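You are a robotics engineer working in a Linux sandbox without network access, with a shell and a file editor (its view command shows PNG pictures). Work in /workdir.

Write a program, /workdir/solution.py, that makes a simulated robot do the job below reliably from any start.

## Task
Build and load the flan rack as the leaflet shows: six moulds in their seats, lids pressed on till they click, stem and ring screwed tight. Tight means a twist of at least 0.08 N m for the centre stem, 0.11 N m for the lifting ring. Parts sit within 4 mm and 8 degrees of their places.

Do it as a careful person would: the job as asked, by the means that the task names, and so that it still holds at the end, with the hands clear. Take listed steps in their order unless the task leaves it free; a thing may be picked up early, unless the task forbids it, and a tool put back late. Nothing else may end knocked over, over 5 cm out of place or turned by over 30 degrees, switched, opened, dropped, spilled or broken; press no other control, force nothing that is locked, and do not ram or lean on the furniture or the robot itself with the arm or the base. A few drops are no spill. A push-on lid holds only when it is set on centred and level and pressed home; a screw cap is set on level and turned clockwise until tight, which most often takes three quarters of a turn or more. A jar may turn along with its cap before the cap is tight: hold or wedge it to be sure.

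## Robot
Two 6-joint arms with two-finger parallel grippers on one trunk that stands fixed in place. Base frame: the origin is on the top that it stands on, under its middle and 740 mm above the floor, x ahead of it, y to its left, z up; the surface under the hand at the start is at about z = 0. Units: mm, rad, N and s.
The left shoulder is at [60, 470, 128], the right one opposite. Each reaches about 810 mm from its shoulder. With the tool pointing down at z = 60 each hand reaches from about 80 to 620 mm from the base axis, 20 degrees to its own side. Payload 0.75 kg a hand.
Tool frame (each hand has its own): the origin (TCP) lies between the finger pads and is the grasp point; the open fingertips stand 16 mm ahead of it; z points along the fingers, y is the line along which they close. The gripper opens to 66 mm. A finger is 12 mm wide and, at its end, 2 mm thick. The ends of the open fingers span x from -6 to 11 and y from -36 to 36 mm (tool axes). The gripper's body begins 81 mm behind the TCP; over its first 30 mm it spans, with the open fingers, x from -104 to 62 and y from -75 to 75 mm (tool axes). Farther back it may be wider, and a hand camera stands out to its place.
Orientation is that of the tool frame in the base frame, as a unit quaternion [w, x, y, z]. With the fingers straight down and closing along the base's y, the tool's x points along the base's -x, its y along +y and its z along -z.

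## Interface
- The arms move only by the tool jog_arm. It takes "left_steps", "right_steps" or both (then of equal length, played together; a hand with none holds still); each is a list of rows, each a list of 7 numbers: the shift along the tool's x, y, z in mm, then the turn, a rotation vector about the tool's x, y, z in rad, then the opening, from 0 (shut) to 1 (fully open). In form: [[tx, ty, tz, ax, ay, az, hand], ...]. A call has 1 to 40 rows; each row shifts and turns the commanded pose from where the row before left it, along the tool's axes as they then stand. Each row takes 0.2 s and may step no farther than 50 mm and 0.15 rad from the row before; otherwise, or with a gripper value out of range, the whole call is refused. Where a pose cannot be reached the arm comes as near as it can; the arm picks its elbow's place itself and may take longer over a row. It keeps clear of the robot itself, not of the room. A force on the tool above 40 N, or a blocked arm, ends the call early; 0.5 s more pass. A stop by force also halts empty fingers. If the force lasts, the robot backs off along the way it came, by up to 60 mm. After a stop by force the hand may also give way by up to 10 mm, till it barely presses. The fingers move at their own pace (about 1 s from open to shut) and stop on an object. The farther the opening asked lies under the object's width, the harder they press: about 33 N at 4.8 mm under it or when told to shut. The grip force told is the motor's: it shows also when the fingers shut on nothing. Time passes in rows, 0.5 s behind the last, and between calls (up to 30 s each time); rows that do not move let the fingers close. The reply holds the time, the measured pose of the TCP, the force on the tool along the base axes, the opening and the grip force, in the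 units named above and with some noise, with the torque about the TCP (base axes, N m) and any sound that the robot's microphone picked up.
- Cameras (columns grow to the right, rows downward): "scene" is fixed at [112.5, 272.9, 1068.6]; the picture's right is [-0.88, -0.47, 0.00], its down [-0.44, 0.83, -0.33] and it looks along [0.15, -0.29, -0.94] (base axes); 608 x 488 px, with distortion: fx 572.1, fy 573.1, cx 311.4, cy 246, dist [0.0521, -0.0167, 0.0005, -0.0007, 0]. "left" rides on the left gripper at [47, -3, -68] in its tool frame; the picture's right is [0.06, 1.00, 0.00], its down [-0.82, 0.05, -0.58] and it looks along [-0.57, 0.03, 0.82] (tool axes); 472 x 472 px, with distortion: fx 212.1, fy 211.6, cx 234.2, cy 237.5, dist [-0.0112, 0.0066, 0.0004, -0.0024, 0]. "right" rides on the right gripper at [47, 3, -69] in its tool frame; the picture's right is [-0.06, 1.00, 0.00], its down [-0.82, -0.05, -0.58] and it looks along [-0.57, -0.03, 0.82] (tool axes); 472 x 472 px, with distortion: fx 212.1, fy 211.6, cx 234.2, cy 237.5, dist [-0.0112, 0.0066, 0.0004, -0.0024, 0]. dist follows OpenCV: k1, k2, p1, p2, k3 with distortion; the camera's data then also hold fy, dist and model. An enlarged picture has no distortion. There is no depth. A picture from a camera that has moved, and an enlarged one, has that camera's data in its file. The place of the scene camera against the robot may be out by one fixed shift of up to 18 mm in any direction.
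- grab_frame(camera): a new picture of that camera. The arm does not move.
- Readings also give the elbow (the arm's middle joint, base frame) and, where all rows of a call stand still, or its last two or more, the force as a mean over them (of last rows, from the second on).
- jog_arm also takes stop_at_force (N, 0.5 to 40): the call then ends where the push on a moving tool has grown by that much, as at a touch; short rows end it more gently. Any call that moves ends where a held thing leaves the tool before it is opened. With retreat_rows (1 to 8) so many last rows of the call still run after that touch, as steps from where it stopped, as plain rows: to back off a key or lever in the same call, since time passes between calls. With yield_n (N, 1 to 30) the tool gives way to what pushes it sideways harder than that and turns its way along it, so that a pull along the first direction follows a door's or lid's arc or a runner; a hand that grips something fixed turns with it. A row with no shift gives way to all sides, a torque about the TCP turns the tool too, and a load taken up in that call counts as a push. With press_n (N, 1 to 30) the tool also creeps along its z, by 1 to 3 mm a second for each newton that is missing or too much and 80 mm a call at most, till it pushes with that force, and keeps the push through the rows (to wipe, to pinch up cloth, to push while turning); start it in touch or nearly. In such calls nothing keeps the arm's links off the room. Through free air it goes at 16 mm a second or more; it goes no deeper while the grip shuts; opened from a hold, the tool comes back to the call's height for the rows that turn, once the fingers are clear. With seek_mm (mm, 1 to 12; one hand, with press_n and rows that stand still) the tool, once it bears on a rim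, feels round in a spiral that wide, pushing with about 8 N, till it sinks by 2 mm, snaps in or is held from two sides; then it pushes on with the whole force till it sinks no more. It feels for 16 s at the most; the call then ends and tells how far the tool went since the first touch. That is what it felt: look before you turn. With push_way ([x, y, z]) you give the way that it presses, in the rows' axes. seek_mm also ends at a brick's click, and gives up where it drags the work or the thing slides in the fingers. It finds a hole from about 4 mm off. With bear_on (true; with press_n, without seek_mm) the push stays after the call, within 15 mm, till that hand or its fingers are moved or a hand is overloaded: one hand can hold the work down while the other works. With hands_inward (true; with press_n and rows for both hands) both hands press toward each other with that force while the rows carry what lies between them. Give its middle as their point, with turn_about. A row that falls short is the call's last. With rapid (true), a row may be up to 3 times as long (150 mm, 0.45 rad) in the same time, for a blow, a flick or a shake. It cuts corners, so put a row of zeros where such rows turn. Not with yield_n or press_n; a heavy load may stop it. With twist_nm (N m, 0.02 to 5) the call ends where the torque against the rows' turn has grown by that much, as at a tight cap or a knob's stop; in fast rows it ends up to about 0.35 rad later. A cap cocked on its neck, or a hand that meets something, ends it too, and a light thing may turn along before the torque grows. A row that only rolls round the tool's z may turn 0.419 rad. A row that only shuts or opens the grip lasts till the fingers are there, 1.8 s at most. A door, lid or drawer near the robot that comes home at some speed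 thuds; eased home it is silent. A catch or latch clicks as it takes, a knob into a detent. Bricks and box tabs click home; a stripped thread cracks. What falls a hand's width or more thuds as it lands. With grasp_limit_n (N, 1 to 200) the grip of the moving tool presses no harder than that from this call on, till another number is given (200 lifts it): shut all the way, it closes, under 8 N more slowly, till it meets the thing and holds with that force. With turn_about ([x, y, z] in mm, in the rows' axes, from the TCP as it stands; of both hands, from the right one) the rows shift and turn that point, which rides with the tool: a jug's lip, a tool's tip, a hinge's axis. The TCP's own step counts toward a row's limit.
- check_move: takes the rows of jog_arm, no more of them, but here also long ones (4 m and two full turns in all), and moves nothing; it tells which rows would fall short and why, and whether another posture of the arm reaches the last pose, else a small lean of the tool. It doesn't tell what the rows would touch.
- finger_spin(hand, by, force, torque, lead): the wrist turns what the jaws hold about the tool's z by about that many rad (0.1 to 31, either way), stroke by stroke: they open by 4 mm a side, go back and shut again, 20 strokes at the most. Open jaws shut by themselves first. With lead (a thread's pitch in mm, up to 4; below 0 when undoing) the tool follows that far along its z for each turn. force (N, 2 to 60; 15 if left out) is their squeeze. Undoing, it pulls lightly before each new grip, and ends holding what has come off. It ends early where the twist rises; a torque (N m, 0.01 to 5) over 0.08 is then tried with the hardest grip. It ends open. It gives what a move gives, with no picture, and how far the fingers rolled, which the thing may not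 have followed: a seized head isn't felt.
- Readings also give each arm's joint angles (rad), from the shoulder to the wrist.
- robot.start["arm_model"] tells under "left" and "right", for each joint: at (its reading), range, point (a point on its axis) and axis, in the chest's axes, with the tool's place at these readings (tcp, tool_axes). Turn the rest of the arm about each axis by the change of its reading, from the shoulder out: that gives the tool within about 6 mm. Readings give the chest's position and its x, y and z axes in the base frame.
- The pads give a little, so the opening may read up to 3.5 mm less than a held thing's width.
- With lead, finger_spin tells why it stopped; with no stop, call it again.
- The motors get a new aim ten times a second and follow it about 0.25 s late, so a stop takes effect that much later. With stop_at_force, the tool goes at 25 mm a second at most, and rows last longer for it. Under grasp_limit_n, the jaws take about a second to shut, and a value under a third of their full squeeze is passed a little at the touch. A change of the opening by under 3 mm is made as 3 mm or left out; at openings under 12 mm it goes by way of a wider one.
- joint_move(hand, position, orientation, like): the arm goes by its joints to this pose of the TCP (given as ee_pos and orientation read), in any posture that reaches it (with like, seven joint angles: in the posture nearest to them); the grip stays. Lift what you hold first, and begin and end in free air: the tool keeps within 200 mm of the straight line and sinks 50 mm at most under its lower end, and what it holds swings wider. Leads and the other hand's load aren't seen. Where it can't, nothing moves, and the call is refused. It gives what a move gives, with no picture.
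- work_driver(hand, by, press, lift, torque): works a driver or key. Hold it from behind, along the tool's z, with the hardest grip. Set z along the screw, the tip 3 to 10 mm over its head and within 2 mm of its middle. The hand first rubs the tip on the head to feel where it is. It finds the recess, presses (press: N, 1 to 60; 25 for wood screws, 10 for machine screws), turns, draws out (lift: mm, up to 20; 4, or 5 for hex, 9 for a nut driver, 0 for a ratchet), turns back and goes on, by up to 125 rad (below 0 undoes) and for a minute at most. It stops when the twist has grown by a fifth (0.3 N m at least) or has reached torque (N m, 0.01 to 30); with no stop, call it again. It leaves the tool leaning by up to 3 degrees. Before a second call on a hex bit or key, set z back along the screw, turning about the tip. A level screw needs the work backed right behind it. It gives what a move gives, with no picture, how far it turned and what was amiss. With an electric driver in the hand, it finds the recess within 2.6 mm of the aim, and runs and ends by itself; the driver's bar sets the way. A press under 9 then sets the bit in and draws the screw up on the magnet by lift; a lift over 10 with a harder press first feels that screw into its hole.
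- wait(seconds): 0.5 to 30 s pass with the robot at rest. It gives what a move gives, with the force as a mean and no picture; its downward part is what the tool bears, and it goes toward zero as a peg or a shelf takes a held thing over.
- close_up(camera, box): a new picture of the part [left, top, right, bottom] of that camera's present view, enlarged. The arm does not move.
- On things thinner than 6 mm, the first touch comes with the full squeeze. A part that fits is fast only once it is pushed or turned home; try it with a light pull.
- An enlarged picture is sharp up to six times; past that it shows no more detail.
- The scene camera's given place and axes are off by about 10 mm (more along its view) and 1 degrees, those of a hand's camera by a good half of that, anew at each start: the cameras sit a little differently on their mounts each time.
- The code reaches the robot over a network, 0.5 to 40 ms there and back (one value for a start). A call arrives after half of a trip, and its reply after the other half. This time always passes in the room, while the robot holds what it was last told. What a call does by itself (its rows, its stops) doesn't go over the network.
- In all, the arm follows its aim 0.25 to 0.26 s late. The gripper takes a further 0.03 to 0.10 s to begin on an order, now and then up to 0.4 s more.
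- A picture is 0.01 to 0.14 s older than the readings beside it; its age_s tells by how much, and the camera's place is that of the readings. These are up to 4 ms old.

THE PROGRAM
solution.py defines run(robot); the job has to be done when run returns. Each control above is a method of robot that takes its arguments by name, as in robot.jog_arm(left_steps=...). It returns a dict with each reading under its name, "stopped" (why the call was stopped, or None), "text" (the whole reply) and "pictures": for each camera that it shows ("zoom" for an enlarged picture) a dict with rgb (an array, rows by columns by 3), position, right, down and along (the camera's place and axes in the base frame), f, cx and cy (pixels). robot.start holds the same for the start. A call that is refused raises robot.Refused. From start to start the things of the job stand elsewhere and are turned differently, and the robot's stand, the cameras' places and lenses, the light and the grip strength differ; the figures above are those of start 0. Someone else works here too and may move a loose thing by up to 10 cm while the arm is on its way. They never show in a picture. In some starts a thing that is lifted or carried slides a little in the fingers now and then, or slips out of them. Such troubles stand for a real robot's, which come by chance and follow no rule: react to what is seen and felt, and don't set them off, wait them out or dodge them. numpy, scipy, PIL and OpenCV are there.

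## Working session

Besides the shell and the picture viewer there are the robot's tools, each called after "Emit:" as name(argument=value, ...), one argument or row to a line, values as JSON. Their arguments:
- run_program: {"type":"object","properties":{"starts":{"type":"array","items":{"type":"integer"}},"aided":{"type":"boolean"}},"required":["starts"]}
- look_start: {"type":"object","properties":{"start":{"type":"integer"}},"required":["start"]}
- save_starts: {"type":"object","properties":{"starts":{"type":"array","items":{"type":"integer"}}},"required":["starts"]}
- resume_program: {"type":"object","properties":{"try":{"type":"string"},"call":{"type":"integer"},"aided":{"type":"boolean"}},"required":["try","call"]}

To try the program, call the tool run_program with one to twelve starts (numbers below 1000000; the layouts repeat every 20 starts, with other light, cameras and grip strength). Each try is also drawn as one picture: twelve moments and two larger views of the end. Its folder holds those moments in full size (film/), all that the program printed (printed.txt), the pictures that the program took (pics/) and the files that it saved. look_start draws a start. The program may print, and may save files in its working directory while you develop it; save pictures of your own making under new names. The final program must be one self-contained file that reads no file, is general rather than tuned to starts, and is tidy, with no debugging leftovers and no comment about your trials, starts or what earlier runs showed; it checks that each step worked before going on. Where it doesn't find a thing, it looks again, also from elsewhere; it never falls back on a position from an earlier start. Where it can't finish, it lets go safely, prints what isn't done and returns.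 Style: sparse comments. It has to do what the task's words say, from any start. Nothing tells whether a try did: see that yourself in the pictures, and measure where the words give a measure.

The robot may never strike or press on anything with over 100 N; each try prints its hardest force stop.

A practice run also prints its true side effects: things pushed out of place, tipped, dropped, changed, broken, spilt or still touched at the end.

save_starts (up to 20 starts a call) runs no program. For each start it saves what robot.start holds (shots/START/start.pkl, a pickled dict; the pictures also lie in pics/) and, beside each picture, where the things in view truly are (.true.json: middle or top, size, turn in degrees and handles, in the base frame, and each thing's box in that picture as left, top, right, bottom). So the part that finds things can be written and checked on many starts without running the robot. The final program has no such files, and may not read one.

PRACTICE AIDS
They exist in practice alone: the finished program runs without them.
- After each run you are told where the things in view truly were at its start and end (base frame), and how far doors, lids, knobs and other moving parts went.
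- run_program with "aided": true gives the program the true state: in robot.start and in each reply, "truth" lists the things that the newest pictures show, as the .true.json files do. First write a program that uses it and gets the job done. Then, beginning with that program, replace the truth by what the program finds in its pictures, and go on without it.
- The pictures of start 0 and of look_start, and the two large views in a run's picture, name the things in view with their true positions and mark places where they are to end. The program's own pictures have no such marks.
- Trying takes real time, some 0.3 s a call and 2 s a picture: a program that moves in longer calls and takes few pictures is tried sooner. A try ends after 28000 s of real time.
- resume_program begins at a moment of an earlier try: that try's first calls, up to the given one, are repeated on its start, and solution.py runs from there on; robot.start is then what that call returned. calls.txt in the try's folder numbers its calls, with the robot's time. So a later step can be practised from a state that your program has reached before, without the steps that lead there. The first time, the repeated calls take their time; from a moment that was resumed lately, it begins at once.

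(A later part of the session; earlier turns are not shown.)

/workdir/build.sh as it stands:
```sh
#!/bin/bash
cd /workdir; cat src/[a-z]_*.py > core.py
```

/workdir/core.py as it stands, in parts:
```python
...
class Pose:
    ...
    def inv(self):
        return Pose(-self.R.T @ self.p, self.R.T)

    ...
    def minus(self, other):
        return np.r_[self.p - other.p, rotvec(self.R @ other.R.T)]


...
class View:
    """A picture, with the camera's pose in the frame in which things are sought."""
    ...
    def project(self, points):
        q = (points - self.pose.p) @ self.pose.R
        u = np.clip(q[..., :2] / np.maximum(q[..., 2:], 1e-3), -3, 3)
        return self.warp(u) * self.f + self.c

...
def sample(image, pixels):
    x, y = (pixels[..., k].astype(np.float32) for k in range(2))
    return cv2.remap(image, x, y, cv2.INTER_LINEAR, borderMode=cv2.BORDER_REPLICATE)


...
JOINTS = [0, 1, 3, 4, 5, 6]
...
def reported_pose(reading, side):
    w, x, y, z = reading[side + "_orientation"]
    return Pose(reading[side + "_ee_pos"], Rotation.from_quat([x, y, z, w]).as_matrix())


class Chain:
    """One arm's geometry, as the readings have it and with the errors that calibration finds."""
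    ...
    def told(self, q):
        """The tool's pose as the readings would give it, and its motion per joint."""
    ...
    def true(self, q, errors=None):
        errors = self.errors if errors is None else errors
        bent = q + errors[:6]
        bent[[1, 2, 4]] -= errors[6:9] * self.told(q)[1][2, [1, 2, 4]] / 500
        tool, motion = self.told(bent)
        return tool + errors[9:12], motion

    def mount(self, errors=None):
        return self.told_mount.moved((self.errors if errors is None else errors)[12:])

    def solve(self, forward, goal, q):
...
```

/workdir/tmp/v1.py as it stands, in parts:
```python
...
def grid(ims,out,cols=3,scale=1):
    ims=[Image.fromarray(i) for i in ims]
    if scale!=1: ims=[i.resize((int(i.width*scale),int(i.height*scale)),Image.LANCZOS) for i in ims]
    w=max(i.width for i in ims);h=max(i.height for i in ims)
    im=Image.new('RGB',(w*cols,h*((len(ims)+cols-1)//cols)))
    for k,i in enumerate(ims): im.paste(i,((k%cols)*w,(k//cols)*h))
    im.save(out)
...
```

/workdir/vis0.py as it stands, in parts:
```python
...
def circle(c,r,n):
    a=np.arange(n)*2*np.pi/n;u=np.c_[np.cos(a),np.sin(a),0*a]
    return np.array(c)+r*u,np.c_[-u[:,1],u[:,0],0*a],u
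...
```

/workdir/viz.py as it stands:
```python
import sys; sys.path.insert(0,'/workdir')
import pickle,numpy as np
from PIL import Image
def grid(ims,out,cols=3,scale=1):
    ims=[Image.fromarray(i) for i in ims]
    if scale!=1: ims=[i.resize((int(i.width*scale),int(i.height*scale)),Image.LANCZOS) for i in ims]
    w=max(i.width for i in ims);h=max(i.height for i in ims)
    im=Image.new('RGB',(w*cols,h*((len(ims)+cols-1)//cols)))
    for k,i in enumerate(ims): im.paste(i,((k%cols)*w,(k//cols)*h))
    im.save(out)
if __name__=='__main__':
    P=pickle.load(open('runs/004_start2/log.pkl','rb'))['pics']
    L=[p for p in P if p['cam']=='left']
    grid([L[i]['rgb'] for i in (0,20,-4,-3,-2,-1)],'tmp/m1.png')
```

```bash
cd /workdir; cat src/d_see.py src/f_chain.py; cat dev.py; cat lib0.py
```

```text
# ---------------------------------------------------------------- pictures

class View:
    """A picture, with the camera's pose in the frame in which things are sought."""

    def __init__(self, picture, pose=None):
        self.rgb = np.asarray(picture["rgb"], np.float32)
        self.size = np.array(self.rgb.shape[1::-1])
        self.f = np.array([picture["f"], picture.get("fy", picture["f"])], float)
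        self.c = np.array([picture["cx"], picture["cy"]], float)
        self.dist = np.array(picture.get("dist", np.zeros(5)), float)
        axes = np.array([picture[k] for k in ("right", "down", "along")], float).T
        self.told = Pose(picture["position"], Rotation.from_matrix(axes).as_matrix())
        self.pose = pose or self.told
        self.blockers = []

    def warp(self, u):
        x, y = u[..., 0], u[..., 1]
        k1, k2, p1, p2, k3 = self.dist
        r = np.minimum(x * x + y * y, 4)
        return np.stack([x * k + 2 * p1 * x * y + p2 * (r + 2 * x * x),
                         y * k + p1 * (r + 2 * y * y) + 2 * p2 * x * y], -1)

    def project(self, points):
        q = (points - self.pose.p) @ self.pose.R
        u = np.clip(q[..., :2] / np.maximum(q[..., 2:], 1e-3), -3, 3)
        return self.warp(u) * self.f + self.c

    def ray(self, pixels):
        warped = (np.asarray(pixels, float) - self.c) / self.f
        u = warped.copy()
        for _ in range(5):
            u += warped - self.warp(u)
        return unit(np.concatenate([u, np.ones_like(u[..., :1])], -1) @ self.pose.R.T)

    def at_height(self, pixels, z):
        ray = self.ray(pixels)
        return self.pose.p + ray * (z - self.pose.p[2]) / np.minimum(ray[..., 2:], -1e-3)

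    def inside(self, pixels, margin=3):
        return ((pixels > margin) & (pixels < self.size - 1 - margin)).all(-1)

    def shows(self, points):
        seen = self.inside(self.project(points))
        for shape, pose in self.blockers:
            if seen.any():
                back = pose.inv
                seen[seen] = ~shape.hides(back(points[seen]), back(self.pose.p))
        return seen


def sample(image, pixels):
    x, y = (pixels[..., k].astype(np.float32) for k in range(2))
    return cv2.remap(image, x, y, cv2.INTER_LINEAR, borderMode=cv2.BORDER_REPLICATE)


def outline(shape, pose, view, spacing):
    """The shape's visible edge points with their pixels, normals and pixel motion per pose change."""
    eye = pose.inv(view.pose.p)
    scale = view.f[0] / norm(eye - UP * shape.height / 2)
    pitch = max(spacing / scale, (shape.radius + shape.height / 2) / 30)
    points, tangents = shape.edges(eye, pitch)
    points, tangents = pose(points), tangents @ pose.R.T
    seen = view.shows(points)
    points, tangents = points[seen], tangents[seen]
    pixels = view.project(points)
    shift = np.stack([view.project(points + 0.01 * e) - pixels for e in np.eye(3)], -1) / 0.01
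    along = unit(np.einsum("nij,nj->ni", shift, tangents))
    motion = np.concatenate([shift, np.cross((points - pose.p)[:, None], shift)], -1)
    return points, pixels, along[:, ::-1] * [1, -1], motion


def steps_across(view, pixels, normals, reach, colour=None, count=5):
    """The strongest colour steps across each edge point: their offsets and weights."""
    s = np.arange(-np.ceil(reach) - 3, np.ceil(reach) + 3.01, 0.5)
    line = pixels[:, None] + s[:, None] * normals[:, None]
    along = normals[:, None, ::-1] * [1, -1]
    values = sum(sample(view.rgb, line + k * along) for k in (-2, -1, 0, 1, 2)) / 5
    values = cv2.GaussianBlur(values, (5, 1), 1.0)
    slope = norm(values[:, 3:] - values[:, :-3], axis=2)
    a, b, c = slope[:, 1:-3], slope[:, 2:-2], slope[:, 3:-1]
    offset = s[2:-5] + 0.75 + 0.25 * np.clip((a - c) / (a - 2 * b + c - 1e-6), -1, 1)
    weight = np.where((b > a) & (b >= c), b ** 2 / (b ** 2 + 10 ** 2) * (0.7 + 0.3 * b / (b + 40)), 0)
    if colour:
        tinted = colour(values)
        weight *= tinted[:, :-7] | tinted[:, 7:]
    best = np.argsort(-weight, axis=1)[:, :count]
    return np.take_along_axis(offset, best, 1), np.take_along_axis(weight, best, 1)


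def match(shifts, offsets, weights, width):
    fit = weights / (1 + ((offsets - shifts[:, None]) / width) ** 2) ** 2
    rows, best = np.arange(len(fit)), fit.argmax(1)
    return offsets[rows, best], fit[rows, best]


def settle(x, slopes, offsets, weights, widths, stiffness, pull):
    for width in widths:
        goal, fit = match(slopes @ x, offsets, weights, width)
        gain = slopes.T * fit / (width ** 2 * 2)
        x = np.linalg.solve(gain @ slopes + stiffness, gain @ goal + pull)
    return x


class Fit:
    def __init__(self, pose, score=0.0, count=0, information=None):
        self.pose, self.score, self.count, self.information = pose, score, count, information


def fit_shape(shape, guess, views, spread, reaches=(6, 3, 2), start=None):
    """Fits a shape's edges to pictures. spread: how far off the guess may be, in mm and rad."""
    spread = np.asarray(spread, float)
    stiffness = np.diag(spread ** -2.0) if spread.ndim == 1 else np.linalg.inv(spread)
    pose = start or guess
    for reach in reaches:
        rows = []
        for view in views:
            _, pixels, normals, motion = outline(shape, pose, view, 5)
            if len(pixels):
                offsets, weights = steps_across(view, pixels, normals, reach, shape.colour)
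                rows.append((np.einsum("ni,nij->nj", normals, motion), offsets, weights))
        if sum(len(row[0]) for row in rows) < 12:
            return Fit(pose)
        slopes, offsets, weights = (np.vstack(part) for part in zip(*rows))
        pull = stiffness @ guess.minus(pose)
        widths = [reach / 2, reach / 3, reach / 4, 0.8, 0.7, 0.7]
        starts = [np.zeros(6)]
        if reach > 2:
            blur = np.linalg.inv(slopes.T @ slopes / len(slopes) / (reach / 4) ** 2 + stiffness)
            trials = np.random.default_rng(0).standard_normal((200, 6)) @ np.linalg.cholesky(blur).T
            few = slice(None, None, 1 + len(slopes) // 150)
            miss = offsets[few] - (trials @ slopes[few].T)[..., None]
            merit = (weights[few] / (1 + (miss / (reach / 5)) ** 2)).max(2).sum(1)
            starts += list(trials[np.argsort(-merit)[:5]])
        ends = [settle(x, slopes, offsets, weights, widths[k > 0:], stiffness, pull) for k, x in enumerate(starts)]
        merits = [match(slopes @ x, offsets, weights, 1.2)[1].sum() - 0.5 * x @ stiffness @ x + pull @ x for x in ends]
        x = ends[int(np.argmax(merits))]
        pose = pose.moved(x)
    fit = match(slopes @ x, offsets, weights, 1.5)[1]
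    return Fit(pose, fit.mean(), len(fit), (slopes.T * fit) @ slopes / 2)


# ---------------------------------------------------------------- kinematics

JOINTS = [0, 1, 3, 4, 5, 6]
# How far off the readings may be: joint zeros, sag, foot, camera place and camera axes.
ERROR_SPREAD = np.r_[1.0 * DEG, 0.5 * DEG, 0.5 * DEG, [2.5 * DEG] * 3, [0.4 * DEG] * 3, 8, 8, 4, [4] * 3, [0.5 * DEG] * 3]


def reported_pose(reading, side):
    w, x, y, z = reading[side + "_orientation"]
    return Pose(reading[side + "_ee_pos"], Rotation.from_quat([x, y, z, w]).as_matrix())


class Chain:
    """One arm's geometry, as the readings have it and with the errors that calibration finds."""

    def __init__(self, start, side):
        model = start["arm_model"][side]
        chest = np.array(start["chest position"], float)
        self.home = np.array(model["at"])[JOINTS]
        self.limits = np.array(model["range"])[JOINTS]
        self.points = np.array(model["point"])[JOINTS] + chest
        self.axes = unit(np.array(model["axis"])[JOINTS])
        self.tool = Pose(model["tcp"] + chest, Rotation.from_matrix(np.array(model["tool_axes"]).T).as_matrix())
        self.shoulder = self.points[1]
        self.told_mount = self.tool.inv @ View(start["pictures"][side]).told
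        self.errors = np.zeros(len(ERROR_SPREAD))

    def told(self, q):
        """The tool's pose as the readings would give it, and its motion per joint."""
        R, p = np.eye(3), np.zeros(3)
        axes, points = np.zeros((6, 3)), np.zeros((6, 3))
        for i in range(6):
            axes[i], points[i] = R @ self.axes[i], R @ self.points[i] + p
            turn = rot(axes[i] * (q[i] - self.home[i]))
            R, p = turn @ R, turn @ (p - points[i]) + points[i]
        tool = Pose(p, R) @ self.tool
        return tool, np.vstack([np.cross(axes, tool.p - points).T, axes.T])

    def true(self, q, errors=None):
        errors = self.errors if errors is None else errors
        bent = q + errors[:6]
        bent[[1, 2, 4]] -= errors[6:9] * self.told(q)[1][2, [1, 2, 4]] / 500
        tool, motion = self.told(bent)
        return tool + errors[9:12], motion

    def mount(self, errors=None):
        return self.told_mount.moved((self.errors if errors is None else errors)[12:])

    def solve(self, forward, goal, q):
        for _ in range(25):
            pose, motion = forward(q)
            miss = goal.minus(pose)
            if norm(miss[:3]) < 0.01 and norm(miss[3:]) < 5e-5:
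                return q
            step = np.linalg.solve(motion + 1e-9 * np.eye(6), miss)
            q = q + step * min(1, 0.4 / np.abs(step).max())
        return None

    def reach(self, goal):
        """Joint angles for a true pose, with the elbow up and room to spare, or None."""
        turn = wrap(bearing(goal.p - 200 * goal.axis - self.shoulder) - bearing(self.tool.p - self.shoulder))
        q = np.array([self.home[0] + turn * self.axes[0][2], 0.3, 1.2, 0, 1.4, 0])
        seed = self.true(q)[0]
        q[5] = rotvec(goal.R.T @ (swing(seed.axis, goal.axis) @ seed.R))[2] * -1
        q = self.solve(self.true, goal, q)
        if q is None:
            return None
        q[5] = wrap(q[5])
        roomy = (q > self.limits[:, 0] + 0.07).all() and (q < self.limits[:, 1] - 0.07).all()
        return q if roomy and q[2] > 0.4 and abs(q[3]) < 2.0 and q[4] > 0.25 else None
import sys; sys.path.insert(0,'/workdir')
import pickle, json, glob
from core import *
from viz import grid
np.set_printoptions(precision=2,suppress=True,linewidth=200)
def overlay(view,items,scale=2,crop=True,pad=25):
    im=cv2.resize(view.rgb.astype(np.uint8),None,fx=scale,fy=scale,interpolation=cv2.INTER_CUBIC);allp=[]
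    for sh,pose in items:
        px=outline(sh,pose,view,4)[1];allp.append(px)
        for q in px: cv2.circle(im,tuple(int(round(v)) for v in (q*scale+(scale-1)/2)),1,(0,255,0),-1)
    if crop and len(np.vstack(allp)):
        a=np.vstack(allp);lo=np.maximum(a.min(0)-pad,0)*scale;hi=(a.max(0)+pad)*scale
        im=im[int(lo[1]):int(hi[1]),int(lo[0]):int(hi[0])]
    return im
def tune(make,g,sets,free,steps=(1.,.5,.25,.1),sp=[1,1,1,.02,.02,.02]):
    g=dict(g)
    def ev(g,keep=False):
        sh=make(g);tot=0
        for s in sets:
            f=fit_shape(sh,s[1],s[0],sp,(2,2));tot+=f.score
            if keep:s[1]=f.pose
        return tot/len(sets)
    for st in steps:
        for k in free:
            c=[(ev({**g,k:g[k]+d*st}),d) for d in(-2,-1,0,1,2)]
            g[k]=round(g[k]+max(c)[1]*st,2);sc=ev(g,True)
        print(round(sc,3),g)
    return g
def hunt(sh,guess,views,sp=4,n=40,reaches=(12,6,3,2)):
    r=np.random.default_rng(0)
    fs=[fit_shape(sh,guess.moved(np.r_[r.normal(0,sp,3),r.normal(0,.02,3)]),views,[6,6,6,.05,.05,.05],reaches) for k in range(n)]
    return max(fs,key=lambda f:f.score*f.count**.5)
import numpy as np, pickle, time
from kin0 import *
R0=np.diag([-1.,1,-1])
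def down(yaw=0,lean=0,side=0):
    return Rv([0,0,np.radians(yaw)])@Rv([0,-np.radians(lean),0])@Rv([np.radians(side),0,0])@R0
class Rig:
    def __init__(s,robot):
        s.r=robot;s.last=robot.start;s.log=[];s.pics=[]
        s.p={h:np.array(robot.start[h+'_ee_pos'],float) for h in('left','right')}
        s.R={h:Rq(robot.start[h+'_orientation']) for h in('left','right')}
        s.g={h:1. for h in s.p}
    def rows(s,h,p,R,g,n):
        p0,R0_=s.p[h],s.R[h];w=Ro.from_matrix(R0_.T@R).as_rotvec();out=[]
        for i in range(n):
            out.append([*map(float,(R0_@Rv(w*i/n)).T@(p-p0)/n),*map(float,w/n),g])
        s.p[h],s.R[h],s.g[h]=np.array(p,float),R,g
        return out
    def go(s,still=1,**T):
        n=1
        for h,t in T.items():
            n=max(n,int(np.ceil(np.linalg.norm(t[0]-s.p[h])/40)),int(np.ceil(Ro.from_matrix(s.R[h].T@t[1]).magnitude()/.14)))
        a={}
        for h,t in T.items():
            g=t[2] if len(t)>2 else s.g[h]
            a[h+'_steps']=s.rows(h,np.array(t[0],float),t[1],g,n)+[[0]*6+[g]]*still
        return s.call('jog_arm',**a)
    def call(s,name,**a):
        r=getattr(s.r,name)(**a)
        if 'left_ee_pos' in r: s.last=r
        s.log.append((name,a,{k:v for k,v in r.items() if k not in('pictures',)}))
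        if r['stopped']: print('stopped',r['stopped'])
        return r
    def pic(s,cam,box=None,tag=''):
        r=s.r.close_up(camera=cam,box=box) if box else s.r.grab_frame(camera=cam)
        p=dict(r['pictures']['zoom' if box else cam]);p.update(cam=cam,tag=tag,read={k:v for k,v in s.last.items() if k not in('pictures','text','arm_model')},cmd=(dict(s.p),dict(s.R)))
        s.pics.append(p);return p
    def save(s):
        pickle.dump(dict(start=s.r.start,log=s.log,pics=s.pics),open('log.pkl','wb'))
```

```bash
cd /workdir; cat tmp/c3.py; echo ------; cat tmp/f1.py; echo ------; cat vis0.py; echo -----; cat viz.py; echo ----; cat solution.py; ls runs/004_start2 runs/005_start14; ls shots/0 shots/0/pics; cat shots/0/pics/*scene*.true.json | head -c 2500
```

```text
from dev import *
out=pickle.load(open('tmp/fits3.pkl','rb'));res={}
for sn,(L,tr,am) in out.items():
  st=pickle.load(open(f'runs/004_start{sn}/log.pkl','rb'))['start']
  for h in('left','right'):
    ch=Chain(st,h);D=[l for l in L if l['cam']==h and l['fit'].score>.38][:24]
    for l in D:l['q']=ch.solve(ch.told,l['told']@ch.told_mount.inv,l['q'])
    W0=D[0]['told']@D[0]['fit'].pose
    for l in D:
        y=(l['told']@l['fit'].pose).yaw;l['k']=y-wrap(y-W0.yaw,TURN/3)-W0.yaw
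    def resid(x):
        e=x[:18]*ERROR_SPREAD
        return np.r_[np.ravel([(ch.true(l['q'],e)[0]@ch.mount(e)@l['fit'].pose).minus(level([*tr['centre'][:2],0],W0.yaw+x[18]*.1+l['k']))/[.2,.2,.25,.002,.002,.0015] for l in D]),x[:18]]
    s=least_squares(resid,np.zeros(19),loss='cauchy',f_scale=3)
    ch.errors=s.x[:18]*ERROR_SPREAD;sd=np.sqrt(np.diag(np.linalg.inv(s.jac.T@s.jac)))[:18]*ERROR_SPREAD
    u=np.r_[[57.3]*9,[1]*6,[57.3]*3]
    print(sn,h,np.median(abs(s.fun))*1.5,ch.errors*u);res[sn,h]=ch
print(sd*u)
pickle.dump(res,open('tmp/chains.pkl','wb'))
g=ch.true(np.array([.8,.4,1.,.3,1.5,2.]))[0];print(ch.reach(g))
------
from dev import *
C=pickle.load(open('tmp/chains.pkl','rb'))
# silhouette of each finger, cast onto planes y = +-(opening/2): shows the inner face's outline
import collections
for sn in (2,0,5,14):
  P=pickle.load(open(f'runs/004_start{sn}/log.pkl','rb'))['pics']
  for h in('left','right'):
    ch=C[sn,h];p=[p for p in P if p['cam']==h and p['tag']=='partz'][0];p2=[p for p in P if p['cam']==h and p['tag']=='z'][0]
    feats=[]
    for p in (p,p2):
        v=View(p,ch.mount());m=(cv2.GaussianBlur(v.rgb,(0,0),.7).max(2)<85).astype(np.uint8)
        m=cv2.morphologyEx(m,cv2.MORPH_OPEN,np.ones((5,5)))
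        n,lab,stt,ce=cv2.connectedComponentsWithStats(m);ks=sorted(np.argsort(-stt[1:,4])[:2]+1,key=lambda k:ce[k][0])
        f=[]
        for k,sg in zip(ks,(1,-1)):
            c=max(cv2.findContours((lab==k).astype(np.uint8),0,1)[0],key=len)[:,0]
            near=c[np.argmax(-c[:,1]+.5*sg*c[:,0])];far=c[np.argmax(sg*c[:,0]-.12*c[:,1]*(1 if 1 else 0))]
            f.append((v.ray(near),v.ray(far)))
        feats.append((f,p['read'][h+'_opening']))
    f,op=feats[1];o=ch.mount().p;s=''
    for f,op in feats:
      for j in (0,1):
        A=np.array([f[0][j],-f[1][j]]).T;t=np.linalg.lstsq(A,[0,-op,0],rcond=None)[0];s+=str(o+(t[0]*f[0][j]+t[1]*f[1][j])/2)
      s+=f' op {op} | '
    print(sn,h,s)
------
import numpy as np, cv2
from kin0 import *
class Cam:
    def __init__(s,p):
        s.rgb=p['rgb'];s.R=Ro.from_matrix(np.array([p['right'],p['down'],p['along']]).T).as_matrix();s.p=np.array(p['position'],float)
        s.f=np.array([p['f'],p.get('fy',p['f'])]);s.c=np.array([p['cx'],p['cy']]);s.d=np.array(p.get('dist',np.zeros(5)),float)
        s.im=s.rgb.astype(np.float32)
    def warp(s,u):
        x,y=u[...,0],u[...,1];r=x*x+y*y;k1,k2,p1,p2,k3=s.d;k=1+r*(k1+r*(k2+r*k3))
        return np.stack([x*k+2*p1*x*y+p2*(r+2*x*x),y*k+p1*(r+2*y*y)+2*p2*x*y],-1)
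    def px(s,X): return s.warp(X[...,:2]/X[...,2:])*s.f+s.c
    def ray(s,px):
        d=(np.asarray(px,float)-s.c)/s.f;u=d.copy()
        for i in range(6):u+=d-s.warp(u)
        return np.concatenate([u,np.ones_like(u[...,:1])],-1)
def sample(im,P): return cv2.remap(im,P[...,0].astype(np.float32),P[...,1].astype(np.float32),cv2.INTER_LINEAR,borderMode=cv2.BORDER_REPLICATE)
def circle(c,r,n):
    a=np.arange(n)*2*np.pi/n;u=np.c_[np.cos(a),np.sin(a),0*a]
    return np.array(c)+r*u,np.c_[-u[:,1],u[:,0],0*a],u
def measure(cam,X,T,w):
    P=cam.px(X);t=cam.px(X+.1*T)-P;t/=np.linalg.norm(t,axis=1)[:,None];n=np.c_[t[:,1],-t[:,0]]
    s=np.arange(-w-1,w+1.01,.25)
    Q=P[:,None]+s[None,:,None]*n[:,None]
    v=sum(sample(cam.im,Q+k*t[:,None]) for k in(-1,0,1))/3
    g=np.linalg.norm(v[:,6:]-v[:,:-6],axis=2);s=s[3:-3]
    i=np.clip(g.argmax(1),1,len(s)-2);k=np.arange(len(P))
    a,b,c=g[k,i-1],g[k,i],g[k,i+1];off=s[i]+.25*np.clip(.5*(a-c)/(a-2*b+c-1e-6),-1,1)
    E=P+off[:,None]*n
    return E,n,b,sample(cam.im,(E-2.5*n)[:,None])[:,0],sample(cam.im,(E+2.5*n)[:,None])[:,0]
def blue(c): return (c[...,2]-c[...,0])/(c.sum(-1)+30)
def rackmodel(G,C):
    X,T,u=circle([0,0,G['top']],G['R'],150);out=[]
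    near=((C-X)*u).sum(1)>0;X[near,2]-=G['th'];out.append((X,T,0))
    for k in range(3):
        a=k*2*np.pi/3;d=np.array([np.cos(a),np.sin(a),0])
        X,T,u=circle(d*G['pr']+[0,0,G['pz']],G['pw'],16);far=((C-X)*u).sum(1)<0;out.append((X[far],T[far],1))
        for r,sg in((G['so'],1),(G['si'],-1)):
            X,T,u=circle(-d*G['sr']+[0,0,G['sz']],r,40);ok=sg*((C-X)*u).sum(1)/np.linalg.norm(C-X,axis=1)>.15;out.append((X[ok],T[ok],2))
    return np.vstack([o[0] for o in out]),np.vstack([o[1] for o in out]),np.concatenate([np.full(len(o[0]),o[2]) for o in out])
G0=dict(top=14,th=6,R=81,pr=69,pz=29,pw=4,sr=47,so=25.5,si=22,sz=19)
def rimfit(cam,R,t,G=G0):
    m=(blue(cam.im)>.03).astype(np.uint8);n,lab,st,ce=cv2.connectedComponentsWithStats(m)
    q=cam.px(R@[0,0,14.]+t);i=min((k for k in range(1,n) if st[k,4]>1500),key=lambda k:np.linalg.norm(ce[k]-q))
    c=max(cv2.findContours((lab==i).astype(np.uint8),0,1)[0],key=len)[:,0].astype(float)
    dark=cv2.dilate((cam.im.max(2)<60).astype(np.uint8),np.ones((5,5)));ci=c.astype(int)
    c=c[(dark[ci[:,1],ci[:,0]]==0)&(c.min(1)>2)&(c.max(1)<469)]
    rays=cam.ray(c)
    from scipy.optimize import least_squares
    def res(x):
        Rr=R@Rv([x[3],x[4],0]);C=-Rr.T@(t+x[:3]);d=rays@Rr;P=C+d*((G['top']-C[2])/d[:,2])[:,None]
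        return np.r_[np.hypot(P[:,0],P[:,1])-G['R'],x[3:]*5]
    x=least_squares(res,np.zeros(5),loss='cauchy',f_scale=2,x_scale=[1,1,1,.01,.01]).x
    R=R@Rv([x[3],x[4],0]);t=t+x[:3]
    a=np.radians(np.arange(0,120,.5));sc=0
    for k in range(3):
        b=a+k*2*np.pi/3;X=np.c_[G['pr']*np.cos(b),G['pr']*np.sin(b),0*b+G['pz']-3];v=sample(cv2.GaussianBlur(cam.im,(0,0),1.5),cam.px(X@R.T+t)[:,None])[:,0]
        sc=sc+v.min(1)
    return R@Rv([0,0,a[sc.argmax()]]),t
def edgefit(cam,R,t,G=G0,ws=(3,2,1.5,1.5)):
    for w in ws:
        X,T,kind=rackmodel(G,-R.T@t);E,n,g,a,b=measure(cam,X@R.T+t,T@R.T,w*max(1,cam.f[0]/500))
        ok=(g>8)&(E.min(1)>3)&(E.max(1)<468)&(np.minimum(a.max(1),b.max(1))>60)
        ok&=np.where(kind==0,np.minimum(blue(a),blue(b))<-.05,True)&(np.maximum(blue(a),blue(b))>.02)
        X,E,n,kind=X[ok],E[ok],n[ok],kind[ok]
        for it in range(4):
            f=lambda x:((cam.px(X@(R@Rv(x[3:])).T+t+x[:3])-E)*n).sum(1)
            r=f(np.zeros(6));Jm=np.array([(f(e*1e-4)-r)/1e-4 for e in np.eye(6)]).T
            W=1/(1+(r/.5)**2);H=Jm.T@(Jm*W[:,None]);x=-np.linalg.solve(H,Jm.T@(W*r));R=R@Rv(x[3:]);t=t+x[:3]
    return R,t,r,kind,(X,E,n)
-----
import sys; sys.path.insert(0,'/workdir')
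import pickle,numpy as np
from PIL import Image
def grid(ims,out,cols=3,scale=1):
    ims=[Image.fromarray(i) for i in ims]
    if scale!=1: ims=[i.resize((int(i.width*scale),int(i.height*scale)),Image.LANCZOS) for i in ims]
    w=max(i.width for i in ims);h=max(i.height for i in ims)
    im=Image.new('RGB',(w*cols,h*((len(ims)+cols-1)//cols)))
    for k,i in enumerate(ims): im.paste(i,((k%cols)*w,(k//cols)*h))
    im.save(out)
if __name__=='__main__':
    P=pickle.load(open('runs/004_start2/log.pkl','rb'))['pics']
    L=[p for p in P if p['cam']=='left']
    grid([L[i]['rgb'] for i in (0,20,-4,-3,-2,-1)],'tmp/m1.png')
----
import sys; sys.path.insert(0,'/workdir')
from lib0 import *
from vis0 import Cam
def run(robot):
    G=Rig(robot)
    park={'left':(np.array([250,360,240.]),down(0)),'right':(np.array([250,-360,240.]),down(0))}
    G.go(**park)
    def side(h,tgt,dist,z,lean,tag,zooms,daz=0):
        sh=np.array([60,470*(1 if h=='left' else -1),128.]);tgt=np.array(tgt,float)
        d=tgt-sh;az=np.arctan2(d[1],d[0])+np.radians(daz);u=np.array([np.cos(az),np.sin(az),0])
        p=tgt-u*dist;p[2]=z;R=down(np.degrees(az),lean)
        G.go(**{h:(np.r_[p[:2],190],R)});G.go(**{h:(p,R)},still=2)
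        cam=Cam(G.pic(h,tag=tag))
        for dz,s in zooms:
            q=np.clip(cam.px(cam.R.T@(tgt+[0,0,dz]-cam.p)),s/2,471-s/2)
            G.pic(h,[int(q[0]-s/2),int(q[1]-s/2),int(q[0]+s/2),int(q[1]+s/2)],tag+'z')
        G.go(**{h:(np.r_[p[:2],190],R)})
    try:
        side('right',[260,-38,15],130,50,45,'rack',[(0,200),(0,100)])
        side('right',[458,-52,15],125,45,45,'upper',[(0,200),(0,100)])
        side('right',[466,-228,75],70,85,45,'stem',[(0,220),(50,90),(0,90),(-50,90)])
        side('right',[419,-256,25],50,60,40,'sleeve',[(0,100)])
        side('right',[280,-397,19],40,40,40,'lid',[(0,130)],daz=20)
        side('right',[258,-205,10],20,45,20,'ring',[(0,130)])
        side('right',[258,-205,10],0,70,-15,'ring',[(0,130)])
        G.go(right=park['right'])
        side('left',[285,240,47],60,75,45,'pillar',[(0,160),(30,80),(-30,80)],daz=-25)
        side('left',[280,415,28],50,45,45,'mould',[(0,150)],daz=-10)
        side('left',[280,415,28],0,90,-10,'mould',[(0,150)],daz=0)
        side('left',[260,-38,15],120,50,45,'rack',[(0,200),(0,100)])
        G.go(left=(np.array([230,170,200.]),down(-90,45)))
        for yaw,g in((0,1),(90,1),(90,0),(0,0)):
            G.go(right=(np.array([230,-80,150.]),down(yaw),g),still=4)
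            G.pic('left',tag='grip');G.pic('left',[135,150,335,350],'gripz')
    finally:
        G.save()
runs/004_start2:
calls.txt
film
film.png
log.pkl
pics
printed.txt
solution.py

runs/005_start14:
calls.txt
film
film.png
log.pkl
pics
printed.txt
solution.py
shots/0:
pics
start.pkl

shots/0/pics:
000_left.json
000_left.png
000_left.true.json
000_right.json
000_right.png
000_right.true.json
000_scene.json
000_scene.png
000_scene.true.json
{"time_s": 0.0, "things": [{"name": "footed flan rack", "centre": [307.0, 53.0, 15.0], "size": [162.0, 162.0, 30.0], "yaw": 88.0, "tilt": 0, "foot_top_z": [0.0, 30.0], "box": [250, 240, 317, 322]}, {"name": "pillar", "centre": [285.0, 190.0, 47.0], "size": [14.0, 14.0, 77.0], "yaw": -90.0, "tilt": 0, "foot_top_z": [8.0, 85.0]}, {"name": "pillar", "centre": [375.0, 190.0, 47.0], "size": [14.0, 14.0, 77.0], "yaw": -90.0, "tilt": 0, "foot_top_z": [8.0, 85.0], "box": [195, 315, 210, 331]}, {"name": "pillar", "centre": [465.0, 190.0, 47.0], "size": [14.0, 14.0, 77.0], "yaw": -90.0, "tilt": 0, "foot_top_z": [8.0, 85.0], "box": [152, 292, 169, 308]}, {"name": "upper flan rack", "centre": [402.0, -151.0, 20.0], "size": [160.0, 162.0, 24.0], "yaw": -96.0, "tilt": 0, "foot_top_z": [8.0, 32.0], "box": [244, 137, 324, 211]}, {"name": "flan mould", "centre": [280.0, 365.0, 28.0], "size": [52.0, 52.0, 40.0], "yaw": -90.0, "tilt": 0, "foot_top_z": [8.0, 48.0], "box": [178, 424, 208, 458]}, {"name": "flan mould", "centre": [264.0, 267.0, 28.0], "size": [52.0, 52.0, 40.0], "yaw": 45.0, "tilt": 0, "foot_top_z": [8.0, 48.0]}, {"name": "flan mould", "centre": [375.0, 365.0, 28.0], "size": [52.0, 52.0, 40.0], "yaw": -90.0, "tilt": 0, "foot_top_z": [8.0, 48.0], "box": [131, 396, 165, 430]}, {"name": "flan mould", "centre": [375.0, 277.0, 28.0], "size":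 [52.0, 52.0, 40.0], "yaw": -90.0, "tilt": 0, "foot_top_z": [8.0, 48.0], "box": [160, 351, 192, 382]}, {"name": "flan mould", "centre": [470.0, 365.0, 28.0], "size": [52.0, 52.0, 40.0], "yaw": -90.0, "tilt": 0, "foot_top_z": [8.0, 48.0], "box": [85, 369, 120, 402]}, {"name": "flan mould", "centre": [470.0, 277.0, 28.0], "size": [52.0, 52.0, 40.0], "yaw": -90.0, "tilt": 0, "foot_top_z": [8.0, 48.0], "box": [115, 325, 148, 356]}, {"name": "stem sleeve", "centre": [374.0, -266.0, 25.0], "size": [19.0, 18.0, 34.0], "yaw": -169.0, "tilt": 0, "foot_top_z": [8.0, 42.0], "box": [318, 123, 328, 140]}, {"name": "mould lid", "centre": [302.0, -377.0, 19.0], "size": [59.0, 59.0, 21.0], "yaw": -87.0, "tilt": 0, "foot_top_z": [8.0, 29.0], "box": [363, 95, 392, 121]}, {"name": "mould lid", "centre": [306.0, -467.0, 19.0], "size": [59.0, 59.0, 21.0], "yaw": -87.0, "tilt": 0, "foot_top_z": [8.0, 29.0], "box": [380, 62, 408, 87]}, {"name": "mould lid", "centre": [381.0, -329.0, 19.0], "size": [59.0, 59.0, 21.0], "yaw": 86.0, "tilt": 0, "foot_top_z": [8.0, 29.0], "box": [319, 98, 348, 123]}, {"name": "mould lid", "centre": [401.0, -463.0, 19.0], "si
```

View /workdir/start0/pics/000_scene.png

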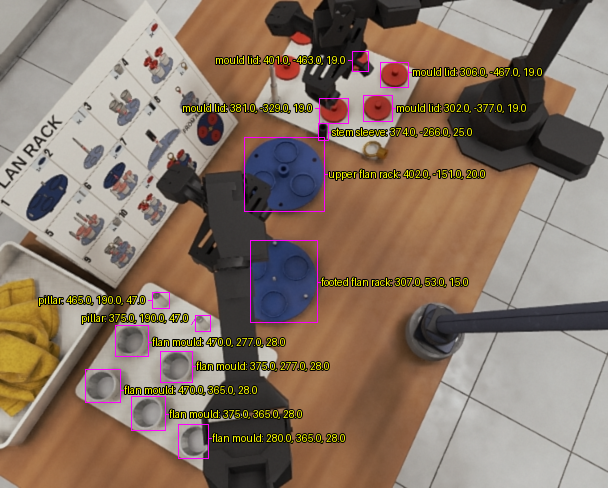

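```bash
cd /workdir; ./build.sh; cat > tmp/c4.py <<'E'
from dev import *
out=pickle.load(open('tmp/fits3.pkl','rb'))
L,tr,am=out[2]
st=pickle.load(open(f'runs/004_start2/log.pkl','rb'))['start']
ch=Chain(st,'right')
for l in [l for l in L if l['cam']=='right']:
    g=l['told']@ch.told_mount.inv
    print(l['q'],g.minus(ch.told(l['q'])[0]),round(l['fit'].score,2), ch.solve(ch.told,g,l['q']) is None)
print(st['arm_model']['right'])
E
python3 -m tmp.c4
```

```text
[ 1.19  0.55  0.96 -0.01  1.64  0.6 ] [ 0.01  0.72  0.4   0.   -0.    0.  ] 0.56 False
[1.19 0.29 1.48 0.09 1.2  0.89] [ 0.18  0.47  0.3   0.   -0.   -0.  ] 0.57 False
[ 1.18  0.44  1.13  0.01  1.48 -0.15] [ 0.16  1.17  0.31  0.   -0.    0.  ] 0.6 False
[ 1.3   0.45  1.23 -0.17  1.41  0.73] [ 0.27  0.28  0.3   0.   -0.    0.  ] 0.57 False
[1.09 0.41 1.32 0.17 1.41 0.65] [-0.03  0.35 -0.04  0.    0.    0.  ] 0.53 False
[ 1.32  0.48  1.2  -0.19  1.45  1.22] [-0.09  0.13 -0.21  0.   -0.    0.  ] 0.55 False
[1.08 0.46 1.16 0.16 1.45 0.82] [-0.03  0.4  -0.01  0.    0.   -0.  ] 0.58 False
[ 1.25  0.67  0.74 -0.03  1.82  0.41] [ 0.31  0.81  0.02  0.    0.   -0.  ] 0.6 False
[ 1.23  0.26  1.49 -0.13  1.36  1.03] [-0.03 -0.05 -0.1  -0.    0.    0.  ] 0.5 False
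[ 1.2   0.72  0.81  0.1   1.77 -0.24] [ 0.46  1.28 -0.72 -0.   -0.   -0.  ] 0.49 False
[1.2  0.95 0.27 0.02 2.17 0.12] [ 1.13  0.66 -0.11 -0.   -0.   -0.  ] 0.56 True
[1.16 0.51 1.18 0.14 1.46 0.41] [ 0.79  0.79  0.01  0.   -0.   -0.  ] 0.56 False
[ 1.26  0.52  1.03 -0.17  1.61  1.01] [-0.33  0.24  0.21  0.    0.   -0.  ] 0.56 False
[ 1.33  0.52  1.06 -0.18  1.63  0.68] [0.23 0.63 0.27 0.   0.   0.  ] 0.53 False
[ 1.25  0.71  0.72 -0.02  1.89 -0.16] [ 0.31  0.89 -0.42 -0.   -0.   -0.  ] 0.52 False
[1.19 0.72 0.8  0.14 1.79 1.36] [-0.2  -0.08  0.24  0.    0.   -0.  ] 0.49 False
[ 1.13  0.3   1.35  0.15  1.41 -0.04] [ 0.28  0.79 -0.23 -0.    0.    0.  ] 0.59 False
[ 1.15  0.48  1.21 -0.08  1.52  1.24] [-0.67  0.74 -0.27  0.    0.    0.  ] 0.53 False
[ 1.29  0.38  1.4  -0.2   1.39  0.46] [ 0.49  0.25  0.02 -0.    0.   -0.  ] 0.49 False
[1.2  0.56 1.1  0.01 1.48 0.56] [ 0.76  0.42 -0.26 -0.    0.   -0.  ] 0.54 False
[1.2  0.56 1.1  0.01 1.48 0.56] [ 0.76  0.42 -0.25 -0.    0.   -0.  ] 0.62 False
[1.19 0.56 1.09 0.01 1.49 0.56] [-0.1   0.35 -0.72 -0.    0.    0.  ] 0.53 False
[1.18 0.57 1.07 0.01 1.5  0.55] [-0.29  0.62 -0.1  -0.    0.   -0.  ] 0.54 False
[1.18 0.57 1.07 0.01 1.49 0.55] [ 0.02  0.79  0.13  0.    0.   -0.  ] 0.54 False
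[1.19 0.57 1.09 0.01 1.49 0.56] [ 0.8   0.17  0.25  0.    0.   -0.  ] 0.54 False
[1.2  0.57 1.1  0.01 1.48 0.57] [ 0.22  0.39  0.11 -0.    0.   -0.  ] 0.53 False
[1.2  0.57 1.1  0.01 1.48 0.57] [ 0.24  0.43 -0.26 -0.    0.   -0.  ] 0.53 False
[1.2  0.57 1.07 0.01 1.5  0.57] [ 0.23  0.18 -0.67 -0.    0.   -0.  ] 0.54 False
[1.2  0.59 1.03 0.01 1.51 0.57] [ 0.23  0.35  0.15 -0.    0.   -0.  ] 0.54 False
[1.2  0.59 1.05 0.01 1.5  0.57] [ 0.12  0.3  -0.02 -0.    0.   -0.  ] 0.53 False
[1.2  0.58 1.08 0.01 1.49 0.57] [ 0.15  0.24 -0.24 -0.    0.   -0.  ] 0.54 False
[1.2  0.56 1.11 0.01 1.48 0.57] [ 0.85  0.21  0.17  0.    0.   -0.  ] 0.53 False
[1.2  0.56 1.1  0.01 1.48 0.57] [ 0.85  0.24  0.31  0.    0.   -0.  ] 0.54 False
[1.2  0.56 1.09 0.01 1.5  0.57] [ 0.67 -0.08  0.66  0.    0.   -0.  ] 0.54 False
[1.19 0.56 1.07 0.01 1.51 0.57] [-0.01  0.64  0.59  0.    0.   -0.  ] 0.54 False
[1.19 0.56 1.07 0.01 1.5  0.57] [-0.15  0.67  0.71  0.    0.   -0.  ] 0.55 False
[1.19 0.56 1.08 0.01 1.49 0.57] [-0.25  0.61  0.18  0.    0.   -0.  ] 0.53 False
[1.19 0.56 1.1  0.01 1.47 0.57] [ 0.01  0.36  0.53  0.    0.   -0.  ] 0.55 False
[1.19 0.56 1.1  0.01 1.49 0.57] [ 0.47  0.72  0.52  0.   -0.   -0.  ] 0.54 False
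{'at': [0.86394, 0.04765, 0.0, 1.32889, 0.00105, 1.78652, 0.85905], 'range': [[-3.05433, 3.05433], [-1.81514, 1.22173], [0.0, 0.0], [0.03491, 3.10669], [-3.05433, 3.05433], [-1.8326, 2.19911], [-3.05433, 3.05433]], 'point': [[60.0, -470.0, -48.0], [60.0, -470.0, 0.0], [60.0, -470.0, 0.0], [107.9, -413.9, 296.9], [235.3, -264.7, 335.5], [299.1, -190.1, 354.8], [297.5, -191.7, 250.0]], 'axis': [[0.0, 0.0, 1.0], [-0.7605, 0.6494, 0.0], [0.0, 0.0, 0.0], [-0.7605, 0.6494, 0.0], [0.6372, 0.7462, 0.193], [-0.7606, 0.6492, 0.001], [-0.0148, -0.0157, -0.9998]], 'slides': [False, False, False, False, False, False, False], 'tcp': [296.2, -193.2, 155.1], 'tool_axes': [[-0.9999, -0.0043, 0.0141], [-0.0045, 0.9999, -0.0157], [-0.014, -0.0157, -0.9998]]}
```

```bash
cd /workdir; python3 - <<'E'
s=open('src/f_chain.py').read()
s=s.replace('''    def solve(self, forward, goal, q):''','''    def refine(self, pose, q):
        """Sharpens the coarse joint readings with the finer reading of the pose."""
        told, motion = self.told(q)
        weighted = motion.T * ([1 / 0.05 ** 2] * 3 + [1 / 0.0005 ** 2] * 3)
        return q + np.linalg.solve(weighted @ motion + np.eye(6) / 0.003 ** 2, weighted @ pose.minus(told))

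    def solve(self, forward, goal, q):''')
open('src/f_chain.py','w').write(s)
s=open('tmp/c3.py').read()
s=s.replace("ch.solve(ch.told,l['told']@ch.told_mount.inv,l['q'])","ch.refine(l['told']@ch.told_mount.inv,l['q'])")
open('tmp/c3.py','w').write(s)
E
./build.sh; time python3 -m tmp.c3; python3 -m tmp.f1
```

```text
2 left 0.7836755310327056 [ 0.37 -0.15 -0.35  1.76 -3.47 -3.34 -0.11 -0.08  0.01 -5.86  5.03 -1.55  5.18 -1.86 -5.92  0.36 -0.02  0.13]
2 right 0.7158600333499177 [ 0.33 -0.08  0.43 -1.13 -0.68  1.46 -0.   -0.26 -0.25 -1.35  0.98 -0.81 -6.83 -2.37 -3.91  0.07 -0.64  0.08]
0 left 0.9422430610270389 [ 0.25 -0.03  0.39 -2.65  1.24 -2.34 -0.16 -0.33  0.32  0.5  -4.7  -1.33  4.31 -3.32  1.33 -1.07 -0.58  0.12]
0 right 0.7263971271449949 [-0.09 -0.19 -0.01  0.92 -0.63 -1.46  0.08 -0.07 -0.02 -1.23 -2.07 -1.39 -2.92  3.99  1.88  0.15  0.3  -0.1 ]
5 left 0.8661124453923985 [ 0.77  0.01  0.21 -3.23 -0.71 -0.93  0.08 -0.63  0.26 -4.63 -5.01 -1.84 -4.93 -1.07  3.49 -0.34 -0.18  0.05]
5 right 0.7981111294572935 [-0.16 -0.02  0.06  0.06  0.69  1.86 -0.01 -0.24  0.23  1.    0.01 -1.33 -1.48  5.89  5.42  0.33 -0.37  0.01]
14 left 0.7913261210543416 [-0.61 -0.63  0.36  1.92  0.64 -0.05  0.21  0.   -0.07  2.86  2.71 -0.35 -0.94 -0.8  -3.06  0.41 -0.04  0.01]
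14 right 0.7607926289198825 [ 0.57 -0.03  0.3  -1.81 -1.45  0.95 -0.03 -0.22 -0.22 -4.67  0.74 -1.72 -1.91 -2.44  2.28 -0.09 -0.16  0.07]
[0.73 0.26 0.23 0.04 0.11 0.5  0.17 0.26 0.28 5.46 2.64 1.04 0.23 0.44 0.49 0.05 0.05 0.49]
[0.8 0.4 1.  0.3 1.5 2. ]
2 left [ 8.7  -0.07 12.77][ 30.01  -4.96 -40.22] op 20.1 | [ 8.3  -0.09 13.34][ 0.21  0.03 13.84] op 66.0 | 
2 right [ 9.01  1.27 14.96][ 7.91  1.29 14.43] op 20.1 | [ 9.07  1.14 14.68][ 0.52  1.09 15.18] op 66.0 | 
0 left [10.33 -0.46 13.44][11.69 -1.39  3.05] op 20.0 | [ 9.51 -0.43 14.43][-4.85  3.27  1.82] op 66.0 | 
0 right [ 8.47  0.88 14.72][9.4  1.94 3.68] op 20.0 | [ 8.17  0.87 14.69][ 1.05  0.8  15.63] op 66.0 | 
5 left [10.67  0.22 12.45][ 9.92  0.14 12.59] op 20.0 | [ 9.93  0.3  14.22][ 1.42  0.58 14.92] op 65.9 | 
5 right [14.8   3.56 -3.85][8.59 3.41 1.21] op 20.0 | [ 8.8   0.16 15.04][-13.2   10.77  12.47] op 65.9 | 
14 left [ 16.66  -1.6  -20.27][ 16.66  -1.6  -20.27] op 20.2 | [ 8.21 -0.26 14.21][-0.29 -0.12 14.83] op 65.9 | 
14 right [ 19.94   0.3  -22.69][ 4.98  0.38 -8.35] op 20.2 | [ 8.32  1.35 13.61][-14.41   9.33  23.32] op 65.9 | 
real	0m17.288s
user	0m17.147s
sys	0m0.292s
```

```bash
cd /workdir; cat > tmp/v2.py <<'E'
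from dev import *
P=pickle.load(open('runs/005_start14/log.pkl','rb'))['pics']
Q=pickle.load(open('runs/004_start14/log.pkl','rb'))['pics']
R=[p for p in Q if p['cam']=='right']
a=[p for p in R if p['tag']=='cal'][0]; b=[p for p in R if p['tag']=='partz'][0]
grid([P[i]['rgb'] for i in (31,33,35,37)]+[a['rgb'],b['rgb']],'tmp/m1.png')
E
python3 -m tmp.v2
```

```text
(no output)
```

View /workdir/tmp/m1.png

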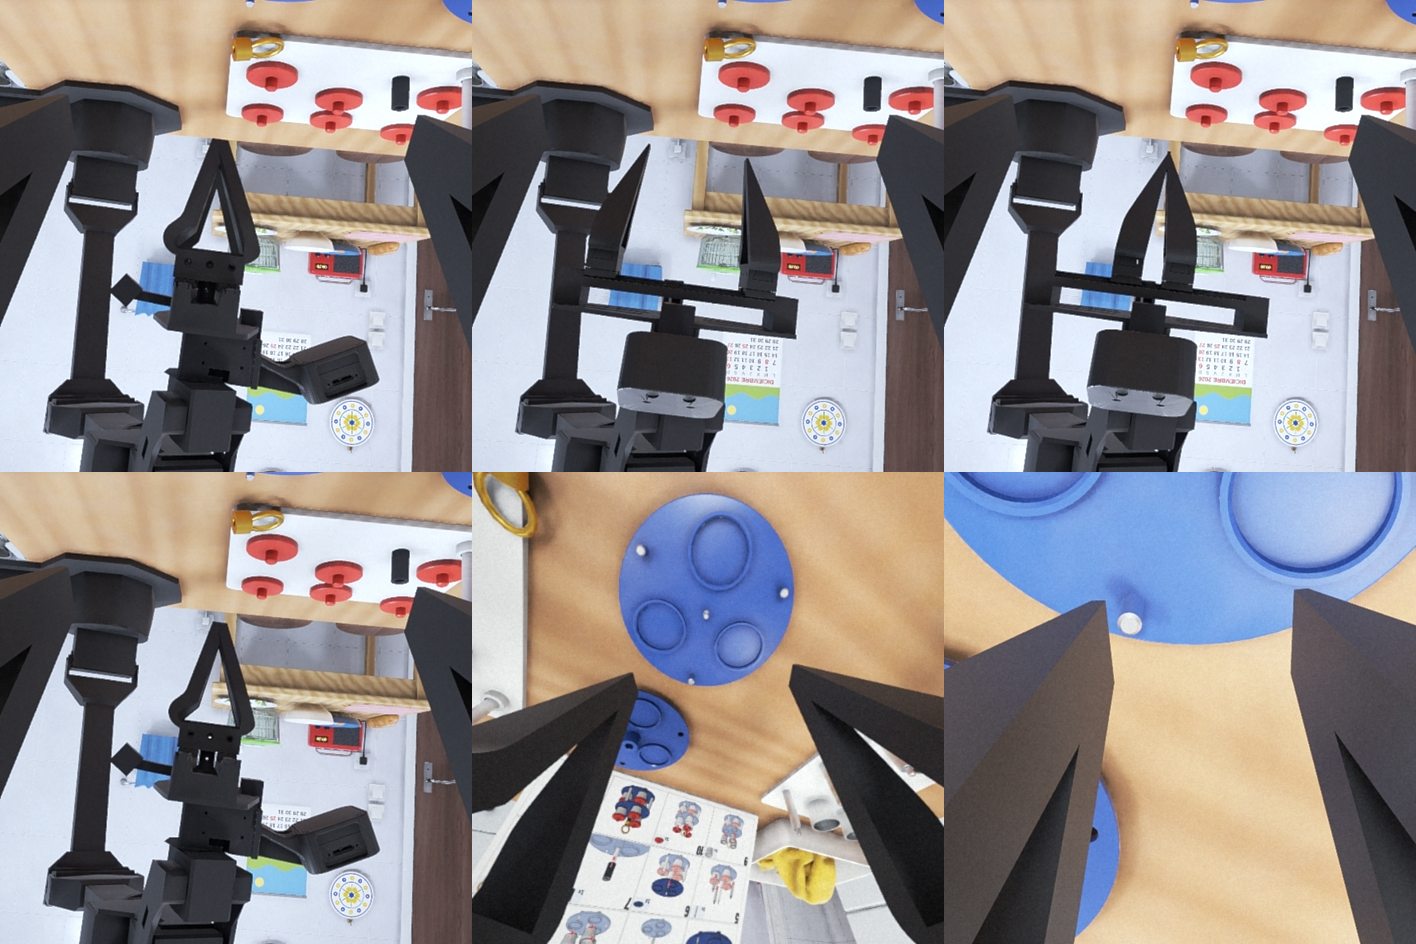

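```bash
cd /workdir; cat >> dev.py <<'E'
def readq(ch,read,side,view=None):
    q=np.array(read[side+'_joint angles'])[JOINTS]
    return ch.refine(view.told@ch.told_mount.inv if view else reported_pose(read,side),q)
def trueview(C,sn,p):
    v=View(p);ch=C[sn,p['cam']];v.tool=ch.true(readq(ch,p['read'],p['cam'],v))[0];v.pose=v.tool@ch.mount();return v
def rectify(v,origin,ex,ez,xr,zr,s=5,step=10):
    X,Z=np.meshgrid(np.arange(xr[0],xr[1],1/s),np.arange(zr[1],zr[0],-1/s))
    im=sample(v.rgb,v.project(origin+X[...,None]*ex+Z[...,None]*ez));im=(255*(im/255)**.6).astype(np.uint8)
    for x in range(-200,200,step):
        for z in range(-200,200,step):
            if xr[0]<=x<xr[1] and zr[0]<z<=zr[1]: cv2.circle(im,(int((x-xr[0])*s),int((zr[1]-z)*s)),2 if x==0 or z==0 else 1,(255,0,0) if x==0 or z==0 else (0,255,0),-1)
    return im
E
cat > tmp/v2.py <<'E'
from dev import *
C=pickle.load(open('tmp/chains.pkl','rb'))
P=pickle.load(open('runs/005_start14/log.pkl','rb'))['pics']
ims=[]
for i,a in ((37,0),(33,1),(35,1)):
    p=P[i];v=trueview(C,14,p);ch=C[14,'right'];T=ch.true(readq(ch,p['read'],'right'))[0]
    print(T.inv(v.pose.p))
    ims.append(rectify(v,T.p,T.R[:,a],T.R[:,2],(-50,50) if i!=33 else (-70,70),(-100,30),4))
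grid(ims,'tmp/m1.png')
E
python3 -m tmp.v2
```

```text
[ -1.86 332.48 -71.24]
[-332.27    6.02  -70.11]
[-332.93    3.    -72.75]
```

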